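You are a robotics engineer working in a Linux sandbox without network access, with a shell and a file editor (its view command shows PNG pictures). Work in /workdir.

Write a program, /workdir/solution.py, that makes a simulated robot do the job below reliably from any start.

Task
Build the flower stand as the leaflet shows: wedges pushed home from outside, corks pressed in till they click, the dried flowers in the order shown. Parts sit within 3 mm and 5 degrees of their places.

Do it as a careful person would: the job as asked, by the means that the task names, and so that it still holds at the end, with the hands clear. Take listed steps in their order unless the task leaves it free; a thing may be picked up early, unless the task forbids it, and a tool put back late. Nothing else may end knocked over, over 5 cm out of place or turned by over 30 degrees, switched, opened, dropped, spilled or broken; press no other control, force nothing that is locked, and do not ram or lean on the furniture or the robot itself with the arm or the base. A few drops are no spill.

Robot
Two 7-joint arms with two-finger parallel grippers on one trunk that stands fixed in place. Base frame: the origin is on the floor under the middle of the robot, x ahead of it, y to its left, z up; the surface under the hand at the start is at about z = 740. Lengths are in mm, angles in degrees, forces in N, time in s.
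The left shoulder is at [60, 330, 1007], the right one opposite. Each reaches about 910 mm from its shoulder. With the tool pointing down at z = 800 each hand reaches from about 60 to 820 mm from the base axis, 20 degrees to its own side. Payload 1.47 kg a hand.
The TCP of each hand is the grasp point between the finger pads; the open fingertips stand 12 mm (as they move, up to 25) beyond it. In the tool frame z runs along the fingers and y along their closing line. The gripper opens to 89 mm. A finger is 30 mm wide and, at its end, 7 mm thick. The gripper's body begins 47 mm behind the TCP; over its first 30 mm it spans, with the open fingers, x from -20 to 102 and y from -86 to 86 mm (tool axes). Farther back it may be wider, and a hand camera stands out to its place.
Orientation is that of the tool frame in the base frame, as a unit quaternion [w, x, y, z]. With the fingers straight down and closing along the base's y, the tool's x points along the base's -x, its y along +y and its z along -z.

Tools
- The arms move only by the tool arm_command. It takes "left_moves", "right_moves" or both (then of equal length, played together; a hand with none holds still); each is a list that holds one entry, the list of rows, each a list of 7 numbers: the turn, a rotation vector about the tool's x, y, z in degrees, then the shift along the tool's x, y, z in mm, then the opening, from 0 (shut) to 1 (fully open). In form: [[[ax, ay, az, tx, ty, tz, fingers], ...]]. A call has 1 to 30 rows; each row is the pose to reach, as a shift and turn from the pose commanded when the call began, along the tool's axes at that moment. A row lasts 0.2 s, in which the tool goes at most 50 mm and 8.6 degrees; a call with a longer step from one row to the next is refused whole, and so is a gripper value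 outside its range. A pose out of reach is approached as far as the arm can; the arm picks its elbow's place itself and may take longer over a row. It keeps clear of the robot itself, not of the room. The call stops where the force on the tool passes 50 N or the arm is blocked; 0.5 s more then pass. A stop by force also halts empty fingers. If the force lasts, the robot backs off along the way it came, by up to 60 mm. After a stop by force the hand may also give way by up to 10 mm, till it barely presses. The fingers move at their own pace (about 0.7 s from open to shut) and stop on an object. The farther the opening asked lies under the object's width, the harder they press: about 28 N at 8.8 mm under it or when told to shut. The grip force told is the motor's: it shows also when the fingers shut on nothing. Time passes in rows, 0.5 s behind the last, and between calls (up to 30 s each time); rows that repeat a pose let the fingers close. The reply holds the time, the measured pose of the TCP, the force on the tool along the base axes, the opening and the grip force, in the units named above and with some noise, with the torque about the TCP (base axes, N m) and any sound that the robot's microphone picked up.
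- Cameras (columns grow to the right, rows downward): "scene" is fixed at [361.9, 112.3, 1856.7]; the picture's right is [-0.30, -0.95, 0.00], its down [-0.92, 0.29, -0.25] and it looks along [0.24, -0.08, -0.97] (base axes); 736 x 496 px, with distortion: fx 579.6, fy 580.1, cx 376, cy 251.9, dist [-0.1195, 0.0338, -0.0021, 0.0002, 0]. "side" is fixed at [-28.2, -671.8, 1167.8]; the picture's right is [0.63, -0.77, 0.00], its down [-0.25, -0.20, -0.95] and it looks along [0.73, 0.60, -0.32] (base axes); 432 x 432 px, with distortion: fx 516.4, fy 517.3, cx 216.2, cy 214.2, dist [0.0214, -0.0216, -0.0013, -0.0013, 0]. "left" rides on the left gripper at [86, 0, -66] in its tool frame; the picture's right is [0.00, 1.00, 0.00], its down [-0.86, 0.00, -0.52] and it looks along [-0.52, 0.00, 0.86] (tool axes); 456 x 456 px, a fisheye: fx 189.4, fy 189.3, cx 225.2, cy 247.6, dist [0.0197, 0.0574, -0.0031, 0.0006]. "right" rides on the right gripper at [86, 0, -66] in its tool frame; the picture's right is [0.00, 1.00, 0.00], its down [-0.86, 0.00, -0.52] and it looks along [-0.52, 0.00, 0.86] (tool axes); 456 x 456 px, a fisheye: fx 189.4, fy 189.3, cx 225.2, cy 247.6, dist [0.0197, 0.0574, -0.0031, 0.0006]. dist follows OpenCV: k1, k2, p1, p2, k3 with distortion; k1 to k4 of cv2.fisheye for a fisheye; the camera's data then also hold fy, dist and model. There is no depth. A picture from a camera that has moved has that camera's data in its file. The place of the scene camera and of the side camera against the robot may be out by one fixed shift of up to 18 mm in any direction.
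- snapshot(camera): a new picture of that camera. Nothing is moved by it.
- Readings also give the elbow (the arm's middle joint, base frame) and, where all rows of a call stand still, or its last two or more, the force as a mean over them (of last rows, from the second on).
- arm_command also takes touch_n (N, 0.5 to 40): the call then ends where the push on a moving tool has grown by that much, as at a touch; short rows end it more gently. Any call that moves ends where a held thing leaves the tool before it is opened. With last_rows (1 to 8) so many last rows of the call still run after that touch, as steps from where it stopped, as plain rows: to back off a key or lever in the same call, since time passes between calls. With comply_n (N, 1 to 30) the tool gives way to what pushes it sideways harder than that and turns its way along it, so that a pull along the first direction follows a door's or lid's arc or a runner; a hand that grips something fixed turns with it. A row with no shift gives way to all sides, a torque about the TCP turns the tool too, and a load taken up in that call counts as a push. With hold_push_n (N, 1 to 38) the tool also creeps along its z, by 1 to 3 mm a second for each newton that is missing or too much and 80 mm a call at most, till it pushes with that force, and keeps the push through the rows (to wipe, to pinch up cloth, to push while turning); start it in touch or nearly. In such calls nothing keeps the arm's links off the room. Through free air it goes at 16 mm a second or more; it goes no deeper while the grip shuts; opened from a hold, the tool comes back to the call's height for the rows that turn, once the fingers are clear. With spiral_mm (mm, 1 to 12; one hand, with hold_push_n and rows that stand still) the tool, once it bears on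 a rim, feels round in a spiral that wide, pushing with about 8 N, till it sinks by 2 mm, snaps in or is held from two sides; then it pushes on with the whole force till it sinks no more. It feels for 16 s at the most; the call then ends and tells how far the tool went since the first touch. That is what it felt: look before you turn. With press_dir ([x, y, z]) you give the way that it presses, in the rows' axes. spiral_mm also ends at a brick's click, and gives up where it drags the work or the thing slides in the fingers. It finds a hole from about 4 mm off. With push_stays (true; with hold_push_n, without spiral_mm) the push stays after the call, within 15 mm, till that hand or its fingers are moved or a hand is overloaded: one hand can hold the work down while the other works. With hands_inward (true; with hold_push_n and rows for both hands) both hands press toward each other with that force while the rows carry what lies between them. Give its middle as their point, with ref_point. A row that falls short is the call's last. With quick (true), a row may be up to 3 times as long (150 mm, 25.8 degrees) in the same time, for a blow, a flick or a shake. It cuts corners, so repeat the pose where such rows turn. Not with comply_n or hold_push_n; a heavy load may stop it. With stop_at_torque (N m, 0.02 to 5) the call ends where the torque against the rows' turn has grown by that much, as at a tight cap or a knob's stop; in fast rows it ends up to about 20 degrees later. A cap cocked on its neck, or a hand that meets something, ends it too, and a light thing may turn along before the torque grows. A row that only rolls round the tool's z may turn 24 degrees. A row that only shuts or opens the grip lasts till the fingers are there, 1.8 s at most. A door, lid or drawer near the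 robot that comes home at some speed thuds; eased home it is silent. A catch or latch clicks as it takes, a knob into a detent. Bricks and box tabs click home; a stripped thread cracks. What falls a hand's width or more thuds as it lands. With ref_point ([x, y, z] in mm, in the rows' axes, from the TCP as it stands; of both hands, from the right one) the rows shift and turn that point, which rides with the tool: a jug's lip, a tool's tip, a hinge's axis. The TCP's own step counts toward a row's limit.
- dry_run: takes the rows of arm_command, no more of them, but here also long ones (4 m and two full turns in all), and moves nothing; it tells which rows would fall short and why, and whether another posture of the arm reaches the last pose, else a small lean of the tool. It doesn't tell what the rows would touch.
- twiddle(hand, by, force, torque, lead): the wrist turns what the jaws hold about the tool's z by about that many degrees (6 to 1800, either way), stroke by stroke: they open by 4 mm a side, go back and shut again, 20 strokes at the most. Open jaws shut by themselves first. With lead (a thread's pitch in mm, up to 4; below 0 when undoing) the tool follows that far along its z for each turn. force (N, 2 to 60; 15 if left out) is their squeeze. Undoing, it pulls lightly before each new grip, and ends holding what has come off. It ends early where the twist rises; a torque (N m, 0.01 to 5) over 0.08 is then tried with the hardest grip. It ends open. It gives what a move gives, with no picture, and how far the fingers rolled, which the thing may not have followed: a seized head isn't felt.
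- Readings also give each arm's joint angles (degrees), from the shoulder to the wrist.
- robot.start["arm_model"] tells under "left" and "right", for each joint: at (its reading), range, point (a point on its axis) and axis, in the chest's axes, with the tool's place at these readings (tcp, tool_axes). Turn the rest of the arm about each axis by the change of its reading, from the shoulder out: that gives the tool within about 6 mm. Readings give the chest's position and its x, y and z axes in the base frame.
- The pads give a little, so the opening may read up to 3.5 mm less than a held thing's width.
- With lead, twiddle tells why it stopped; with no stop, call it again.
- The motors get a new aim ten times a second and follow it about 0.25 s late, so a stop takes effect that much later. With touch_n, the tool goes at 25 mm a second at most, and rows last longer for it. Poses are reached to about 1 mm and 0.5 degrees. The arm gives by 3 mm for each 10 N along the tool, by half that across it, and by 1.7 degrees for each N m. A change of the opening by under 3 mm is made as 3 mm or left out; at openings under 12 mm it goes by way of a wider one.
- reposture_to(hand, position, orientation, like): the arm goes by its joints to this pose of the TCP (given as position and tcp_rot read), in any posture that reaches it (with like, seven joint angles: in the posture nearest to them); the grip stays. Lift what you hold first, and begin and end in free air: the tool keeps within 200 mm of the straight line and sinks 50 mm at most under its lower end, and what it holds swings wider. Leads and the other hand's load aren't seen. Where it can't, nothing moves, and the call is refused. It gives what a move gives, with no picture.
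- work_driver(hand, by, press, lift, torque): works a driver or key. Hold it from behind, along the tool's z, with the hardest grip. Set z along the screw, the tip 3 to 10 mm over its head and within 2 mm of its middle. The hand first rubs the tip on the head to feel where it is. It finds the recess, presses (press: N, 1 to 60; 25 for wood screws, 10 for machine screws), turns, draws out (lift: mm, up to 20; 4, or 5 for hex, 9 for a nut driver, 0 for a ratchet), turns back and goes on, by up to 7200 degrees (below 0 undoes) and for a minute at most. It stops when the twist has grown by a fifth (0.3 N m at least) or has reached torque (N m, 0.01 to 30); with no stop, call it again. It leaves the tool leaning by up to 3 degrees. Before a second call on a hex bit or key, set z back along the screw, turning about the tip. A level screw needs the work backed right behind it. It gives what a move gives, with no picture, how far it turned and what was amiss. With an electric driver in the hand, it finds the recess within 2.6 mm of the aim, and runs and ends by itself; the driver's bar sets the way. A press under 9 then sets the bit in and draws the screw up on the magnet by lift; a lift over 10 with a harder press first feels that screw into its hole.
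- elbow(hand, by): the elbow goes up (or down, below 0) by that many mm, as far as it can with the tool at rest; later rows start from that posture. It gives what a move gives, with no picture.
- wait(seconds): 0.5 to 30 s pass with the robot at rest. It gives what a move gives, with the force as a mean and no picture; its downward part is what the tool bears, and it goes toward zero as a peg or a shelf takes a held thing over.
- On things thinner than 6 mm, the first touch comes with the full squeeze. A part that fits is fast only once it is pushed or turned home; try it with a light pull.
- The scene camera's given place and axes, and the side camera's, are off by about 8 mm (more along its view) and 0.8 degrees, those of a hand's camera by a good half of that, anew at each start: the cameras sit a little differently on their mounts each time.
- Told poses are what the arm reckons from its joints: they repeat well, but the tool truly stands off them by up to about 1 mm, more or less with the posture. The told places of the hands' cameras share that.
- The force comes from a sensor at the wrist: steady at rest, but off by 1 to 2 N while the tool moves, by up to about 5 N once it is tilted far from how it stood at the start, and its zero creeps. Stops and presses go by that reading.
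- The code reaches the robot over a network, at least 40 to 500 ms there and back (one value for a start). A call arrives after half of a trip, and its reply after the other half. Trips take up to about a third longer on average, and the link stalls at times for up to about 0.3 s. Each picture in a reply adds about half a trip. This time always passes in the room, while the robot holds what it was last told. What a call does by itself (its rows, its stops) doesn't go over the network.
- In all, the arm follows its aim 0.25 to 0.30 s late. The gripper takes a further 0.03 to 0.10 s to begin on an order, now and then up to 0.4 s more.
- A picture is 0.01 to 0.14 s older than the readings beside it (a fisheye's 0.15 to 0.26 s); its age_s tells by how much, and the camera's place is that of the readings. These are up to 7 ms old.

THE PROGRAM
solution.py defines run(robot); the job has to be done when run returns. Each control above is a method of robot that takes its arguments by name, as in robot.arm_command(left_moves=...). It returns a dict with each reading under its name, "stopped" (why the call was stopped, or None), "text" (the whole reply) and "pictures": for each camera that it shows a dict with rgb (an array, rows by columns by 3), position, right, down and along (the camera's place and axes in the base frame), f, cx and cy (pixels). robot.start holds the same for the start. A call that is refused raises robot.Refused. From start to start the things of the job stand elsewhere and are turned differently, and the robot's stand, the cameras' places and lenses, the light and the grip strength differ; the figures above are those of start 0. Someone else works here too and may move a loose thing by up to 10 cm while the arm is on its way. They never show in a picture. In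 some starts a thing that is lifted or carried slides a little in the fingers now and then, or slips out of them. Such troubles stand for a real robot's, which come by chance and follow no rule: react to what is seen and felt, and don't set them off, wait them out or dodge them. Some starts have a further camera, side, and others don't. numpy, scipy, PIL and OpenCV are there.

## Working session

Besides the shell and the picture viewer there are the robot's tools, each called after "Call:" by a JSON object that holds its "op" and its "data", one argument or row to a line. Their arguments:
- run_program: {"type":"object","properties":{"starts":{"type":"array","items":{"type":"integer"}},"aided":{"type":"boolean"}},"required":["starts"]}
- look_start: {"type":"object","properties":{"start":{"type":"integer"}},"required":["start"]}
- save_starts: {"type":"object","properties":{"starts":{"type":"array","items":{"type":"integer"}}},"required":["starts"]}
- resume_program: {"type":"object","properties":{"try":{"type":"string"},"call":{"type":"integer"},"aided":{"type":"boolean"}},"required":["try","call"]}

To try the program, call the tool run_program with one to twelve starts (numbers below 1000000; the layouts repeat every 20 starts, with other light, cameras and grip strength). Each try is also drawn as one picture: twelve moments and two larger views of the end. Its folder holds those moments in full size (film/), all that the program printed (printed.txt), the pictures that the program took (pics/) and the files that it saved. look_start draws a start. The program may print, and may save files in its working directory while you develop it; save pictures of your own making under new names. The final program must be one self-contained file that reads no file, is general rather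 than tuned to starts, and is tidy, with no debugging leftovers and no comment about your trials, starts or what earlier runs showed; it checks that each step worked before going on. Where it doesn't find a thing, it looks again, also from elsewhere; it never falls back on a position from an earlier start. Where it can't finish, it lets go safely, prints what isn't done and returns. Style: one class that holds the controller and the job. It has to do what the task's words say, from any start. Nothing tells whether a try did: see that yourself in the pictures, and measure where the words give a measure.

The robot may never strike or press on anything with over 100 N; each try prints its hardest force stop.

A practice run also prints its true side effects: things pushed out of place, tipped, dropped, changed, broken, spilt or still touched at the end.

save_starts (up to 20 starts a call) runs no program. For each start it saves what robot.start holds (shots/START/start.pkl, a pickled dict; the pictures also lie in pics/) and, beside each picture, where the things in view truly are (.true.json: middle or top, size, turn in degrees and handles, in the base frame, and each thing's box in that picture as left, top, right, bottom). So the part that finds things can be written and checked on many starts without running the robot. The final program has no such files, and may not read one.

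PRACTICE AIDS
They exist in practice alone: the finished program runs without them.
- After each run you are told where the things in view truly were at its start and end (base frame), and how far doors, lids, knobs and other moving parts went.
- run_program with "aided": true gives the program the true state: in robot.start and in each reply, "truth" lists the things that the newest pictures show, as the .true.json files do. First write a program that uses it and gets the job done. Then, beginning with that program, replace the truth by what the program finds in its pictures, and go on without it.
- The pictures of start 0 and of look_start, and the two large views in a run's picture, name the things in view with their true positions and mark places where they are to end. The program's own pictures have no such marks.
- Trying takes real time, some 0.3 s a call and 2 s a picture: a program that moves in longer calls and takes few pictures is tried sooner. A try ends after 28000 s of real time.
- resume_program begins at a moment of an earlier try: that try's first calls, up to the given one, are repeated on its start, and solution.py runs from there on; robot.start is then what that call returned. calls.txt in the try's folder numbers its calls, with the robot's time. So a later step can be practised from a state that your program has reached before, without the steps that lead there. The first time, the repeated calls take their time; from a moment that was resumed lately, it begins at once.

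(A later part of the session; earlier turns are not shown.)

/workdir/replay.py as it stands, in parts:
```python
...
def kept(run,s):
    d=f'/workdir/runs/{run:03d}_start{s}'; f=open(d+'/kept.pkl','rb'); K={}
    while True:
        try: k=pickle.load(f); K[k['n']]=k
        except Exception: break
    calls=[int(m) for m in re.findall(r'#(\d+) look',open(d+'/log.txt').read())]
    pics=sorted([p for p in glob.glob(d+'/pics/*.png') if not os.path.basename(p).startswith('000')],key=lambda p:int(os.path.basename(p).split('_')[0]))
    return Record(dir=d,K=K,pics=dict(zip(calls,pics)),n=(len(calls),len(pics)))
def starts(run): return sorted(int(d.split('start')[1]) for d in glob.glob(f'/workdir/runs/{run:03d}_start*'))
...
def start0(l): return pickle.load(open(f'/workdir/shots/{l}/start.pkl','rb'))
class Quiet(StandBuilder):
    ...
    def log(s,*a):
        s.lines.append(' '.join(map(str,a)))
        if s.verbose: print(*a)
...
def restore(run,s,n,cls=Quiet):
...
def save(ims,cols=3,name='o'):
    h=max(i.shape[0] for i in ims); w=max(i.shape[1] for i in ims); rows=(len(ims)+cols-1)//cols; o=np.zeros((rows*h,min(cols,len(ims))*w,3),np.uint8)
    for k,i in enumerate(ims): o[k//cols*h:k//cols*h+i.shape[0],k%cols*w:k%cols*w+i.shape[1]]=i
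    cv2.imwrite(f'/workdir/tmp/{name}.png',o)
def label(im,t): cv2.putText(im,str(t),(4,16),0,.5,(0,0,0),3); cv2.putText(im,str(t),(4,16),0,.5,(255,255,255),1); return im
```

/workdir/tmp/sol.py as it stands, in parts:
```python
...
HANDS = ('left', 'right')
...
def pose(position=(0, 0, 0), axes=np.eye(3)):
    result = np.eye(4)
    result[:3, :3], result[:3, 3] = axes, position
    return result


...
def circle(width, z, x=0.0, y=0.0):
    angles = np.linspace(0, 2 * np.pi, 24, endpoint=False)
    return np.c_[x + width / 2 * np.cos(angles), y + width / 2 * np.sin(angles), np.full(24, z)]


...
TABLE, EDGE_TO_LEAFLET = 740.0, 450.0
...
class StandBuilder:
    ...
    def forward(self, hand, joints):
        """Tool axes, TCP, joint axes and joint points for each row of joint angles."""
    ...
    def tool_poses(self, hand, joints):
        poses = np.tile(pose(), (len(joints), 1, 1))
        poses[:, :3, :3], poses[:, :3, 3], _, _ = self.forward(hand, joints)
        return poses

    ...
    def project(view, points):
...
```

View /workdir/runs/009_start38/film.png

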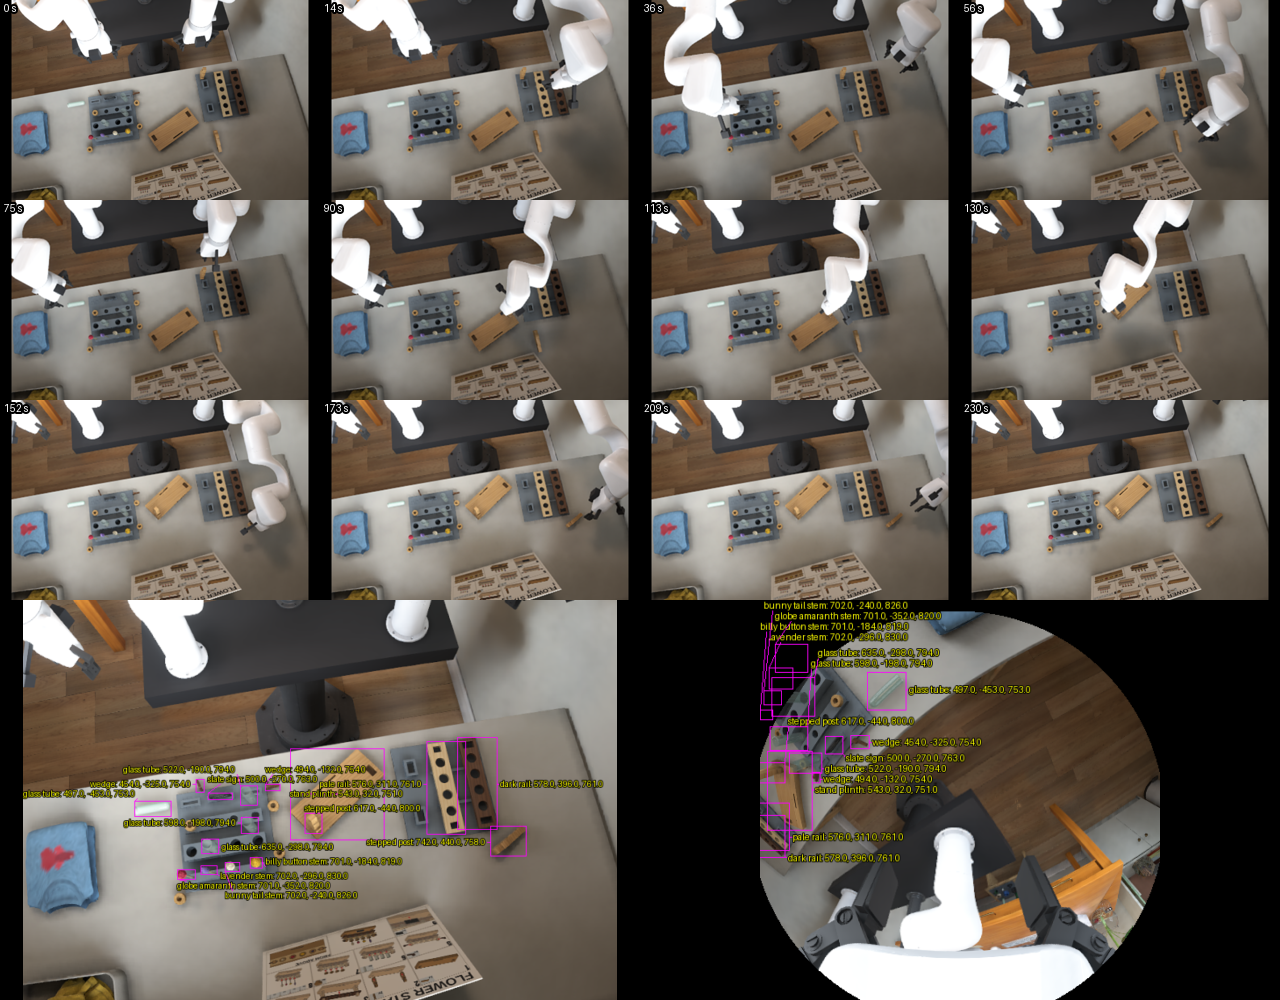

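```bash
cd /workdir; grep -c "blocked" runs/00[89]_*/log.txt | grep -v ":0"; cat > tmp/wall.py <<'E'
from replay import *
b=Quiet(Record(start=start0(18)))
f,t,a,p=b.forward('left',np.array([[-41,47,16,69,44,75,-110.]])); print(p[0].round(),t,f[0].round(2))
# largest |y| of elbow / wrist reached without trouble
for run in (8,9):
  for s in starts(run):
    b=Quiet(Record(start=start0(s%20))); out={}
    for h in HANDS:
        Q=np.array([m.split() for m in re.findall(r'#\d+ %s \w+.*?J \[([^\]]*)\]'%h[0],open(f'runs/{run:03d}_start{s}/log.txt').read())],float)
        f,t,a,p=b.forward(h,Q); sg=1 if h=='left' else -1
        i=np.argmax(sg*p[:,5,1]); out[h]=(round((sg*p[:,3,1]).max()),p[i,5].round().astype(int).tolist())
    sign=[t for t in kept(run,s).K[2]['things'] if t['kind']=='sign'][0]['pose'][1,3]
    print(run,s,'sign y %.0f'%sign,out)
ims=[]
for s in (38,23,35):
    b,views,k=restore(9,s,1)
    v=max([v for v in views if v.hand=='left'],key=lambda v:v.pose[1,3]); v2=[v for v in views if v.hand=='left'][1]
    for w in (v,v2):
        im=w.rgb.astype(np.uint8)[...,::-1].copy()
        for y,c in ((600,(0,255,0)),(700,(0,0,255)),(800,(255,0,0))):
            for q in b.project(w,np.c_[np.arange(300,1000,15),np.full(47,y),np.full(47,TABLE)]): cv2.circle(im,tuple(int(x) for x in q),1,c,-1)
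        ims.append(label(im,s))
save(ims,3)
E
./py tmp/wall.py
```

```text
runs/009_start38/log.txt:21
[[  60.  330. 1007.]
 [  60.  330. 1007.]
 [ 222.  470. 1207.]
 [ 257.  482. 1170.]
 [ 562.  641. 1098.]
 [ 562.  641. 1098.]
 [ 654.  615. 1020.]] [[707.02 505.88 931.85]] [[ 0.25 -0.9   0.35]
 [-0.54 -0.43 -0.73]
 [ 0.81 -0.01 -0.59]]
8 22 sign y -320 {'left': (344, [194, 443, 1328]), 'right': (393, [184, -469, 1327])}
8 24 sign y -170 {'left': (393, [184, 469, 1326]), 'right': (482, [532, -698, 1171])}
8 25 sign y -220 {'left': (402, [183, 472, 1326]), 'right': (420, [191, -453, 1325])}
8 26 sign y -271 {'left': (385, [185, 467, 1327]), 'right': (481, [553, -621, 984])}
8 28 sign y -220 {'left': (401, [184, 458, 1331]), 'right': (411, [501, -540, 1162])}
8 30 sign y -220 {'left': (363, [187, 453, 1326]), 'right': (405, [188, -470, 1329])}
8 31 sign y -220 {'left': (371, [191, 442, 1328]), 'right': (508, [479, -756, 1153])}
8 32 sign y -370 {'left': (393, [183, 469, 1327]), 'right': (449, [573, -612, 1170])}
8 33 sign y -370 {'left': (341, [187, 450, 1327]), 'right': (341, [189, -449, 1327])}
8 37 sign y -219 {'left': (405, [440, 503, 1038]), 'right': (382, [183, -469, 1327])}
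8 39 sign y -171 {'left': (393, [184, 469, 1326]), 'right': (341, [191, -452, 1331])}
8 120 sign y -270 {'left': (360, [194, 443, 1327]), 'right': (446, [464, -601, 1187])}
9 21 sign y -219 {'left': (398, [186, 473, 1324]), 'right': (496, [499, -725, 992])}
9 23 sign y -370 {'left': (357, [189, 446, 1328]), 'right': (355, [190, -455, 1325])}
9 27 sign y -166 {'left': (378, [464, 441, 1283]), 'right': (365, [186, -465, 1327])}
9 29 sign y -269 {'left': (369, [183, 463, 1329]), 'right': (498, [550, -634, 1135])}
9 34 sign y -220 {'left': (373, [187, 452, 1332]), 'right': (408, [618, -503, 1285])}
9 35 sign y -170 {'left': (375, [441, 458, 1060]), 'right': (343, [196, -436, 1329])}
9 36 sign y -270 {'left': (375, [389, 438, 1285]), 'right': (490, [605, -652, 970])}
9 38 sign y -270 {'left': (502, [557, 649, 1082]), 'right': (355, [186, -452, 1327])}
9 42 sign y -320 {'left': (357, [192, 452, 1325]), 'right': (475, [666, -490, 1156])}
9 44 sign y -170 {'left': (506, [185, 462, 1329]), 'right': (376, [188, -461, 1328])}
9 50 sign y -220 {'left': (405, [185, 469, 1326]), 'right': (480, [454, -612, 1211])}
9 51 sign y -220 {'left': (407, [190, 460, 1327]), 'right': (377, [187, -465, 1327])}
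```

View /workdir/tmp/o.png

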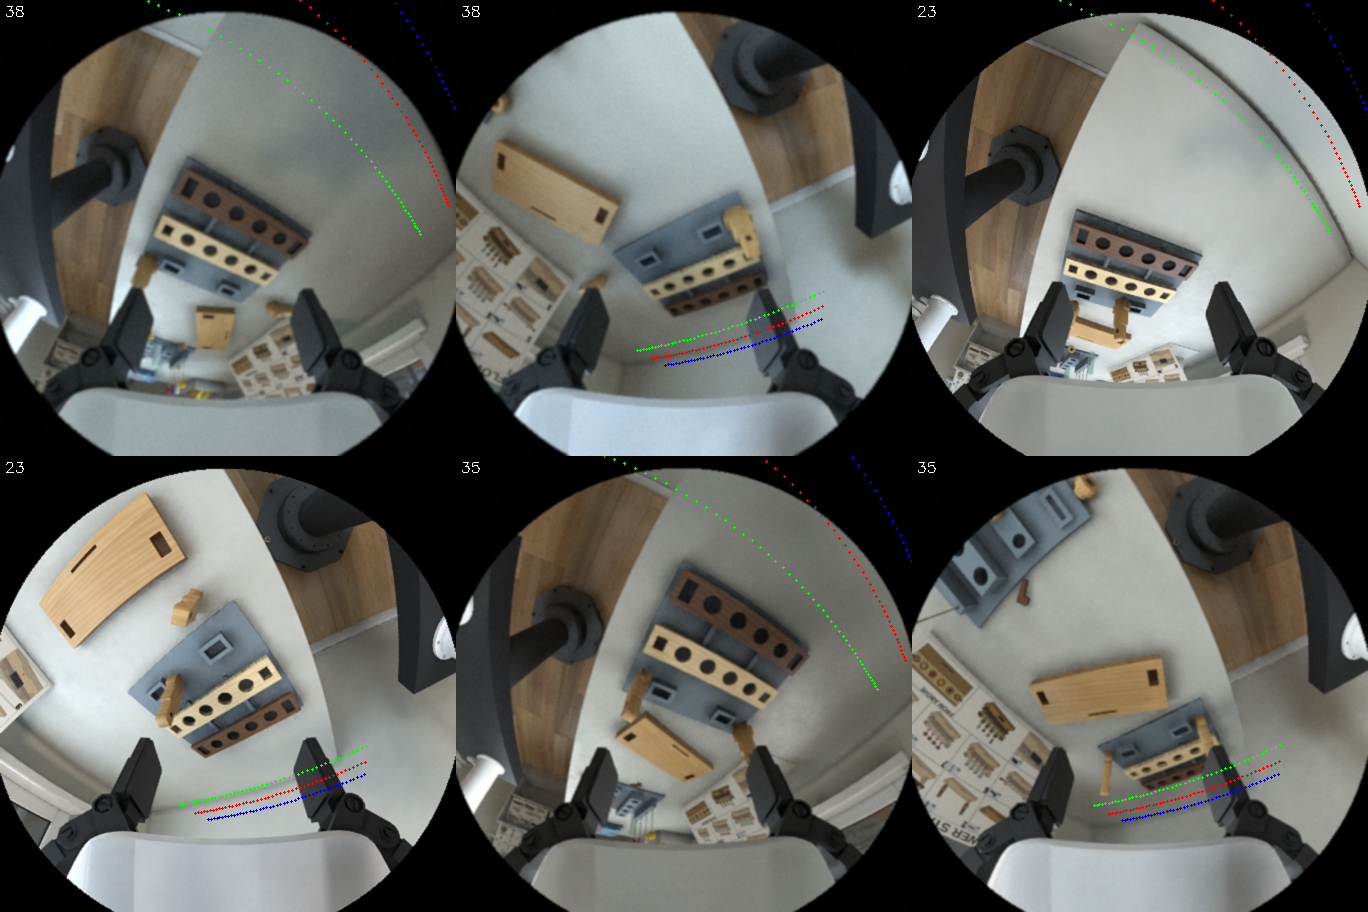

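```bash
cd /workdir; cat >> replay.py <<'E'
def logstate(run,s,t):
    """joints and widths of both hands as last logged before time t"""
    out={}
    for l in open(f'/workdir/runs/{run:03d}_start{s}/log.txt'):
        m=re.match(r'\s*([\d.]+)\s+#(\d+) ([lr]) (\w+).*?J \[([^\]]*)\].* w ([\d.]+)',l)
        if m and float(m[1])<=t: out[HANDS[m[3]=='r']]=(np.array(m[5].split(),float),float(m[6]))
    return out
def put(b,h,q,w):
    T=b.tool_poses(h,q[None])[0]; b.state=dict(b.state,**{h+'_position':T[:3,3],h+'_tcp_rot':np.roll(Rotation.from_matrix(T[:3,:3]).as_quat(),1),h+'_grip_width':w,h+'_joint angles':q})
E
grep -h -B4 "no way there" runs/009_start{21,23,29,34,36,44}/log.txt runs/008_start2[45]/log.txt | grep -v "PLAN.* 56 \|SETBACK\|^--" | sed 's/ F \[.*\] w/ w/; s/  */ /g' | cut -c1-150 | awk '!s[$0]++' | head -70; for s in 21 34; do grep -A12 "no way there" runs/009_start$s/log.txt | sed 's/ F \[.*\] w/ w/; s/  */ /g' | cut -c1-190| head -14; done
```

```text
1040.2 #430 l rows13 touch_n=3 [ 683.7 -243.1 854.6] lean 74 J [ 67 74 -47 56 -70 13 124] w 16.0 
1041.5 #431 l rows1 [ 683.9 -242.8 854.8] lean 74 J [ 67 74 -47 56 -70 13 125] w 2.7 
1043.2 #432 l rows5 [ 684.2 -242.5 899.2] lean 74 J [ 68 68 -45 59 -68 13 119] w 2.7 
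1045.8 #433 l rows8 [ 683.1 -243.1 1075. ] lean 74 J [ 62 51 -31 59 -57 20 88] w 2.7 
 395.6 #167 l rows13 touch_n=3 [758. 291.5 766.8] lean 0 J [ 4 62 -2 55 2 64 25] w 46.0 
 397.3 #168 l rows1 [758. 291.5 766.9] lean 0 J [ 4 62 -2 55 2 64 25] w 38.0 
 399.0 #169 l rows5 [757.7 291.6 812.1] lean 0 J [ 4 59 -2 53 2 68 25] w 38.0 
 401.7 #170 l rows9 [ 725.9 292.2 1011.9] lean 0 J [ 4 49 -2 38 2 94 26] w 38.0 
 401.7 PLAN wedge left seat None cost 23.5 grasp 68 [733. 295. 989.] park [ 443. -200. 740.]
 401.7 PLAN wedge left seat None cost 24.3 grasp 68 [733. 295. 989.] park [ 430. -203. 740.]
 401.7 PLAN wedge left seat None cost 25.2 grasp 68 [733. 295. 989.] park [ 434. -245. 740.]
 401.7 PLAN wedge left seat None cost 24.5 grasp 68 [733. 295. 989.] park [ 435. -335. 740.]
 417.7 #171 l rows1 [ 717.3 293. 1036.5] lean 0 J [ 4 49 -2 34 2 98 26] w 38.0 
 417.7 PLAN wedge left seat None cost 29.3 grasp 68 [ 724. 296. 1014.] park [ 436. -151. 740.]
 417.7 PLAN wedge left seat None cost 27.5 grasp 68 [ 724. 296. 1014.] park [ 429. -375. 740.]
 417.7 PLAN wedge left seat None cost 28.8 grasp 68 [ 724. 296. 1014.] park [ 437. -174. 740.]
 434.6 #172 l rows25 [590.3 -4.6 939.6] lean 54 J [ 51 45 -2 69 -49 89 -16] w 38.0 
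 438.5 #173 l rows25 [ 420.3 -171.9 936.8] lean 81 J [ 76 40 2 92 -81 89 -46] w 38.0 
 439.5 #174 l rows3 [ 420.7 -171.9 940.1] lean 81 J [ 76 40 2 92 -81 89 -47] w 38.0 
 439.5 PLAN wedge left seat None cost 22.6 grasp 68 [ 441. -165. 929.] park [ 435. -306. 740.]
 444.0 #175 l rows3 [ 420.7 -171.9 940. ] lean 81 J [ 76 40 2 92 -81 89 -47] w 38.0 
 484.1 #177 r rows12 touch_n=3 [ 687.1 -308.8 853.9] lean 74 J [ -9 31 -3 117 115 58 -148] w 15.6 
 485.7 #178 r rows1 [ 687. -309. 853.7] lean 74 J [ -9 31 -3 117 115 58 -149] w 2.7 
 487.6 #179 r rows5 [ 686.1 -309.1 898.8] lean 74 J [ -9 25 -3 118 112 56 -144] w 2.7 
 490.7 #180 r rows10 [ 685.9 -308.7 1124.2] lean 74 J [ -7 3 -4 112 91 48 -110] w 2.7 
 490.7 PLAN lavender right seat None cost 22.0 grasp 6 [ 701. -296. 1160.] park [ 818. -464. 749.]
 490.7 PLAN lavender right seat None cost 20.2 grasp 6 [ 701. -296. 1160.] park [ 789. -433. 749.]
 490.7 PLAN lavender right seat None cost 23.7 grasp 6 [ 701. -296. 1160.] park [743. -14. 749.]
 490.7 PLAN lavender right seat None cost 29.0 grasp 6 [ 701. -296. 1160.] park [788. -76. 749.]
 490.7 PLAN lavender right seat None cost 21.3 grasp 6 [ 701. -296. 1160.] park [ 846. -467. 749.]
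 490.7 PLAN lavender right seat None cost 25.9 grasp 6 [ 701. -296. 1160.] park [ 789. -430. 749.]
 828.3 #341 l rows13 touch_n=3 [ 683.3 -241.3 854.4] lean 74 J [ 69 75 -52 57 -71 9 129] w 16.1 
 829.6 #342 l rows1 [ 684. -240.4 853.9] lean 74 J [ 69 75 -52 57 -72 8 130] w 2.8 
 831.5 #343 l rows5 [ 684.1 -240.3 899.2] lean 74 J [ 69 70 -50 60 -70 8 124] w 2.8 
 834.1 #344 l rows8 [ 684.9 -240.4 1074.5] lean 74 J [ 62 51 -33 61 -58 16 89] w 2.8 
 817.8 #338 r rows13 touch_n=3 [ 687. -288.9 853.9] lean 73 J [ 29 29 -17 119 -127 45 158] w 16.0 
 819.0 #339 r rows1 [ 686.9 -288.9 853.8] lean 73 J [ 29 29 -17 119 -127 45 158] w 2.8 
 820.8 #340 r rows5 [ 686.3 -289.1 899.2] lean 73 J [ 29 23 -17 121 -124 43 152] w 2.8 
 823.2 #341 r rows8 [ 685.7 -288.1 1074.3] lean 73 J [ 28 4 -18 118 -105 35 120] w 2.8 
 645.9 #293 l rows14 touch_n=3 [ 682.1 -198.8 855.1] lean 73 J [ 64 72 -28 52 -64 44 114] w 16.3 
 647.2 #294 l rows1 [ 682.2 -198.9 855.1] lean 73 J [ 64 72 -28 52 -64 45 114] w 3.2 
 648.9 #295 l rows5 [ 682. -198.9 899.4] lean 73 J [ 64 66 -28 55 -63 45 111] w 2.9 
 651.3 #296 l rows8 [ 681.6 -198.2 1074.8] lean 73 J [ 62 54 -25 50 -57 50 91] w 2.9 
 590.4 #240 l rows13 touch_n=3 [619.6 -96.9 841.2] lean 45 J [ 59 54 -16 68 -38 60 104] w 32.0 
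 591.5 #241 l rows1 [619.4 -97.2 841.4] lean 45 J [ 59 54 -16 68 -38 60 104] w 24.8 
 593.3 #242 l rows5 [619.3 -97.6 886.8] lean 45 J [ 59 51 -16 67 -37 64 101] w 24.8 
 595.5 #243 l rows6 [ 619.2 -97.7 1012. ] lean 45 J [ 59 46 -16 56 -34 76 91] w 24.8 
 245.7 #115 l rows14 touch_n=3 [ 688.3 -190.5 849.6] lean 88 J [ 68 73 -34 60 -89 44 140] w 15.6 
 246.9 #116 l rows1 [ 688.4 -190.3 849.7] lean 88 J [ 68 73 -34 60 -89 44 140] w 2.4 
 248.4 #117 l rows5 [ 689.3 -190.7 894.8] lean 88 J [ 69 68 -35 64 -89 42 138] w 2.4 
 250.3 #118 l rows6 [ 688.9 -190.2 1019.4] lean 88 J [ 69 54 -35 67 -87 40 126] w 2.4 
1045.8 SETBACK it found no way there; nothing moved
1045.8 PLAN lavender left seat 0 cost 4.0 grasp 6 [ 703. -247. 1110.] 
1051.1 #434 l rows21 [522.1 106.2 984.5] lean 75 J [ 75 50 -40 77 -34 104 120] w 2.7 
1051.1 #435 look left
1051.1 keep 80 sight
1051.1 sight 0.18 0.17 0.17 moved 0.2 plin 0.00/0 pale 0.00/0 dark 0.00/0 post 0.00/0 post 0.00/0 tube 0.00/0 tube 0.00/0 tube 0.00/0 tube 0.00/0 cork 0.00/0 cork 0.00/0 cork 0.00/0 cork 0.0
1051.1 SETBACK the stand is not to be made out
1051.1 PLAN lavender left seat 0 cost 5.3 grasp 6 [ 525. 125. 1020.] 
1053.4 #436 l rows4 [ 522.3 106. 1059.7] lean 75 J [ 76 46 -43 72 -37 109 113] w 2.7 
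1054.9 #437 l repost [ 522.1 106.6 1058.8] lean 75 J [ 58 40 -13 70 -52 118 122] w 2.7 
1056.4 #438 l rows4 [521.7 106.5 984.2] lean 75 J [ 57 43 -12 75 -48 113 129] w 2.7 
1056.4 #439 look left
1056.4 keep 81 sight
 834.1 SETBACK it found no way there; nothing moved
 834.1 PLAN lavender left seat 0 cost 2.8 grasp 6 [ 704. -245. 1110.] 
 840.0 #345 l rows22 [503.1 114.7 982.5] lean 75 J [ 78 46 -42 84 -33 102 123] w 2.8 
 840.0 #346 look left
 840.0 keep 75 sight
 840.0 sight 0.22 0.21 0.21 moved 0.0 plin 0.00/0 pale 0.00/0 dark 0.00/0 post 0.00/0 post 0.00/0 tube 0.00/0 tube 0.00/0 tube 0.00/0 tube 0.00/0 cork 0.00/0 cork 0.00/0 cork 0.00/0 cork 0.0
 840.0 SETBACK the stand is not to be made out
 840.0 PLAN lavender left seat 0 cost 2.3 grasp 6 [ 506. 133. 1019.] 
 843.0 #347 l rows4 [ 503.3 114.3 1058. ] lean 75 J [ 80 42 -44 79 -37 108 116] w 2.8 
 844.8 #348 l repost [ 502.8 114.2 1057.8] lean 75 J [ 58 35 -11 77 -51 118 125] w 2.8 
 846.6 #349 l rows4 [502.7 114.1 982.8] lean 75 J [ 58 40 -10 81 -48 113 132] w 2.8 
 846.6 #350 look left
 846.6 keep 76 sight
```

```bash
cd /workdir; export W=210; ./lg.py 9 44 630 810 | sed 's/dark [0-9./]* //; s/pale [0-9./]* //; s/post [0-9./]* //g; s/wedg [0-9./]* //g; s/tube [0-9./]* //g'
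```

```text
631 #288 r r16 [560.4 -203.9 1039.3] l2 w 0.0
635 #289 r r16 [260.9 -480.8 1081.6] l0 w 0.0
639 #290 l repost [626.1 -205.9 1046.3] l73 w 88.3
642 #291 l r8 [625.7 -209.5 871.1] l74 w 16.3
#292Ll  k63 confirm lavender edges 0.68 fill 0.79 moved 0.1
 confirm lavender (700.6 -197.1 829.8) y-172 t2 ERR[-0.4 -0.1 -0.2 y0 t1]
646 #293 l r14 t3 [682.1 -198.8 855.1] l73 w 16.3
647 #294 l r1 [682.2 -198.9 855.1] l73 w 3.2
649 #295 l r5 [682. -198.9 899.4] l73 w 2.9
651 #296 l r8 [681.6 -198.2 1074.8] l73 w 2.9
 SETBACK it found no way there; nothing moved
 PLAN lavender left seat 0 cost 2.8 grasp 6 [701. -195. 1110.]
656 #297 l r19 [504.6 144.6 983.4] l75 w 2.9
#298Ll  k64 sight 0.28 0.27 0.27 moved 0.4 lave 0.28/41
 sight plinth (522.0 98.2 751.0) y-59 t0L ERR[-1.0 -0.8 0.0 y0 t0] | lavender (504.0 163.6 958.6) y-89 t0 ERR[-0.0 -0.4 -0.4 y0 t-1]
658 #299 l r3 [504.1 144.6 976.4] l75 w 2.9
662 #300 l r18 t3 [503.5 144.7 889.4] l75 w 2.9
 lowered lavender left 0.4 [0. -0. 0.]
664 #301 l r1 [503.5 144.7 889.5] l75 w 12.3
665 #302 l r1 [503.5 144.7 889.5] l75 w 15.2
666 #303 l r1 [503.5 144.7 889.5] l75 w 15.2
668 #304 l r7 [504.6 86.5 905.2] l75 w 19.2
#305Ll  k65 sight 0.53 0.47 moved 1.8 plin 0.48/11 lave 0.37/50 cork 0.59/53 wedg 0.30/14
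 sight plinth (523.8 97.8 751.1) y-59 t0L ERR[0.8 -1.2 0.1 y0 t0] | wedge (483.6 197.9 840.4) y122 t0L ERR[0.6 -2.1 0.4 y1 t0]
 check lave 0.37/0.79
 PLAN billy button left seat 0 cost 4.9 grasp 2 [702. -84. 879.]
673 #306 l r18 [626.8 -98.2 871.8] l74 w 16.3
#307Ll  k66 confirm billy button edges 0.66 fill 0.73 moved 0.1
 confirm billy button (700.8 -85.2 819.4) y-169 t2 ERR[-0.2 -0.2 0.4 y0 t1]
677 #308 l r13 t3 [683.5 -88.8 853.4] l73 w 16.3
678 #309 l r1 [683.3 -88.7 853.2] l73 w 2.9
680 #310 l r5 [683.2 -88.4 898.1] l73 w 2.9
684 #311 l r19 [523.7 107. 982.4] l75 w 2.5
#312Ll  k67 sight 0.29 0.28 0.22 moved 0.4 plin 0.13/1 lave 0.29/11 cork 0.01/1 bill 0.11/30
 sight plinth (523.6 98.1 751.0) y-59 t0L ERR[0.6 -0.9 0.0 y0 t0] | billy button (528.1 125.5 949.2) y-104 t0 ERR[0.1 -0.5 -0.8 y0 t-1]
686 #313 l r3 [523. 108.3 974.9] l75 w 2.5
691 #314 l r18 t3 [523.5 108.1 889.] l75 w 2.5
 lowered billy button left 0.5 [-0. -0. 0.]
692 #315 l r1 [523.5 108. 889.2] l75 w 12.0
693 #316 l r1 [523.5 108. 889.2] l75 w 18.1
694 #317 l r1 [523.5 108. 889.2] l75 w 22.8
696 #318 l r7 [509.5 51.2 904.4] l75 w 27.9
#319Ll  k68 sight 0.51 0.50 moved 0.6 plin 0.61/30 lave 0.14/47 bill 0.18/40 cork 0.54/7 cork 0.64/54 cork 0.61/44 cork 0.56/21 wedg 0.35/14
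 sight plinth (523.7 97.6 751.2) y-58 t0L ERR[0.7 -1.4 0.2 y1 t0] | wedge (483.8 197.1 840.6) y121 t0L ERR[0.8 -2.9 0.6 y0 t0]
 check bill 0.18/0.27
 PLAN globe amaranth left seat 0 cost 6.9 grasp 2 [702. -252. 879.]
699 #320 l r7 [508.9 51.6 1055.1] l75 w 16.0
702 #321 l repost [628. -229.3 1045.1] l74 w 16.0
704 #322 l r8 [627.6 -229. 869.2] l74 w 16.0
#323Ll  k69 confirm globe amaranth edges 0.70 fill 0.79 moved 0.0
 confirm globe amaranth (700.1 -253.1 819.9) y163 t2 ERR[-0.9 -0.1 -0.1 y0 t1]
708 #324 l r14 t3 [682.4 -246.8 853.7] l74 w 16.0
709 #325 l r1 [682.6 -246.6 853.8] l74 w 2.9
711 #326 l r5 [683.1 -246.4 898.5] l74 w 2.5
715 #327 l r16 [683.2 -66.4 1079.3] l69 w 2.5
719 #328 l r15 [546.3 69.4 983.1] l75 w 2.5
#329Ll  k70 sight 0.45 0.45 moved 1.0 plin 0.67/21 lave 0.49/47 bill 0.11/10 cork 0.45/34 glob 0.14/32
 sight plinth (522.8 97.7 751.0) y-59 t0L ERR[-0.2 -1.3 0.0 y0 t0] | globe amaranth (550.6 88.1 949.5) y-103 t0 ERR[-0.4 -0.9 0.5 y0 t0]
721 #330 l r3 [544.7 69.6 975.2] l75 w 2.5
725 #331 l r18 t3 [545.6 69.7 889.8] l75 w 2.5
 lowered globe amaranth left 0.8 [-0. -0. 0.]
726 #332 l r1 [545.6 69.6 890.1] l75 w 12.0
727 #333 l r1 [545.6 69.6 890.1] l75 w 16.0
728 #334 l r1 [545.6 69.6 890.1] l75 w 21.3
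731 #335 l r7 [531.2 13. 905.3] l75 w 25.3
#336Ll  k71 sight 0.55 0.54 moved 0.8 plin 0.63/31 lave 0.49/48 bill 0.37/44 glob 0.20/42 cork 0.64/56 cork 0.63/43 cork 0.60/42
 sight plinth (523.6 98.0 751.2) y-59 t0L ERR[0.6 -1.0 0.2 y0 t0] | wedge (483.7 197.8 840.5) y121 t0L ERR[0.7 -2.2 0.5 y0 t0]
 check glob 0.20/0.42
 PLAN bunny tail left seat 0 cost 4.3 grasp 2 [702. -140. 886.]
735 #337 l r12 [631.3 -170.3 871.4] l73 w 16.0
#338Ll  k72 confirm bunny tail edges 0.62 fill 0.59 moved 0.3
 confirm bunny tail (699.9 -141.6 825.5) y-157 t1 ERR[-2.1 -0.6 -0.5 y0 t-1]
739 #339 l r13 t3 [683.6 -148. 854.2] l74 w 16.0
740 #340 l r1 [683.5 -148. 853.9] l74 w 2.5
742 #341 l r5 [683.4 -148.7 898.4] l74 w 2.5
745 #342 l r15 [564.7 35.2 982.8] l75 w 2.5
#343Ll  k73 sight 0.48 0.47 moved 0.2 plin 0.62/19 lave 0.45/51 bill 0.42/37 glob 0.10/6 cork 0.49/26 cork 0.52/32 bunn 0.08/33
 sight plinth (523.5 98.0 751.0) y-59 t0L ERR[0.5 -1.0 0.0 y0 t0] | bunny tail (573.6 51.2 954.9) y-119 t0 ERR[-0.4 -1.8 -0.1 y0 t0]
747 #344 l r3 [564.5 34.7 975.8] l75 w 2.5
752 #345 l r18 t3 [563.8 35.1 888.9] l75 w 2.5
 lowered bunny tail left 0.7 [-0. -0. 0.]
753 #346 l r1 [563.8 35.2 889.] l75 w 12.7
754 #347 l r1 [563.8 35.2 889.] l75 w 16.7
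755 #348 l r1 [563.8 35.2 889.] l75 w 20.7
757 #349 l r7 [535.9 -15.6 904.7] l75 w 24.9
#350Ll  k74 sight 0.55 0.54 moved 0.5 plin 0.52/35 lave 0.53/49 bill 0.44/46 glob 0.44/46 bunn 0.29/44 cork 0.63/4
 sight plinth (523.2 97.6 751.3) y-59 t0L ERR[0.2 -1.4 0.3 y0 t0] | wedge (483.3 197.6 840.6) y121 t0L ERR[0.3 -2.4 0.6 y0 t0]
 check bunn 0.29/0.29
 PLAN sign left seat 0 cost 4.5 grasp 6 [499. -170. 763.]
764 #351 l r22 [533.7 -77.2 833.6] l47 w 65.9
769 #352 l r22 [467.9 -169.1 839.3] l30 w 65.9
#353Ll  k75 confirm sign edges 0.70 fill 0.82 moved 1.6
 confirm sign (500.7 -169.7 763.0) y-90 t0L ERR[0.7 0.3 0.0 y0 t0]
772 #354 l r13 t3 [500.1 -169.8 787.5] l30 w 65.9
774 #355 l r1 [500. -169.6 787.4] l30 w 56.0
776 #356 l r5 [499.4 -170.1 832.5] l30 w 56.0
779 #357 l r14 [490.3 78.1 811.4] l30 w 56.0
#358Ll  k76 slid 0.72 0.74 [-0.2 -0. 0.1] [-0.7 0.1 -0.]
 sight 0.67 0.66 moved 1.0 plin 0.75/183 sign 0.72/51
 sight plinth (523.0 98.5 751.7) y-59 t0L ERR[0.0 -0.5 0.7 y0 t0] | sign (490.9 78.7 787.3) y-59 t0L ERR[0.9 0.7 0.3 y0 t-1]
782 #359 l r3 [490.3 78.2 804.4] l30 w 56.0
783 #360 l r4 t5 [490.1 78.1 801.6] l30 w 56.0 TOUCH3
784 #361 l r3 t7 [490.1 77.9 801.6] l30 w 56.0 TOUCH2
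 lowered sign left 12.8 [0. 0. -0.]
785 #362 l r1 [489.8 77.7 809.9] l30 w 56.0
#363Ll  k77 slid 0.70 0.72 [-0.5 -0.1 0.2] [-1.4 0. 0.]
 sight 0.67 0.66 moved 0.2 plin 0.73/183 sign 0.70/52
 sight plinth (522.8 98.4 751.6) y-59 t0L ERR[-0.2 -0.6 0.6 y0 t0] | sign (490.1 78.1 785.9) y-59 t0L ERR[0.1 0.1 -0.1 y0 t0]
787 #364 l r3 [490.6 78.6 804.2] l30 w 56.0
789 #365 l r4 t5 [490.6 78.2 791.2] l30 w 56.0 TOUCH4
 lowered sign left 2.6 [0. 0. -0.]
791 #366 l r7 [463.7 62.6 843.4] l30 w 65.9
#367Ll  k78 sight 0.66 0.65 moved 0.1 plin 0.77/178 bill 0.27/8 glob 0.17/8 cork 0.54/27 cork 0.52/26 wedg 0.54/1
 sight plinth (522.7 98.4 751.7) y-59 t0L ERR[-0.3 -0.6 0.7 y0 t0] | sign (490.3 78.5 767.5) y-59 t0L ERR[0.3 0.5 0.5 y0 t0]
 check sign 0.61/0.54
795 #368 l r7 [481.4 79.9 942.9] l25 w 88.7
#369Ll 799 #370 l r15 [499. 24.2 926.5] l45 w 88.7
#371Ll  k79 sight 0.58 0.57 moved 0.5 plin 0.72/347 lave 0.58/67 bill 0.53/99 glob 0.49/97 bunn 0.38/74 cork 0
 sight plinth (522.8 98.4 751.2) y-59 t0L ERR[-0.2 -0.6 0.2 y0 t0] | sign (489.9 78.5 767.1) y-59 t1L ERR[-0.1 0.5 0.1 y0 t1]
 check lave 0.58/0.73 bill 0.53/0.51 glob 0.49/0.79 bunn 0.38/0.25 cork 0.66/0.83 cork 0.68
806 #372 l r25 [260.5 480.4 1078.7] l0 w 88.7
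 END cpu 59
```

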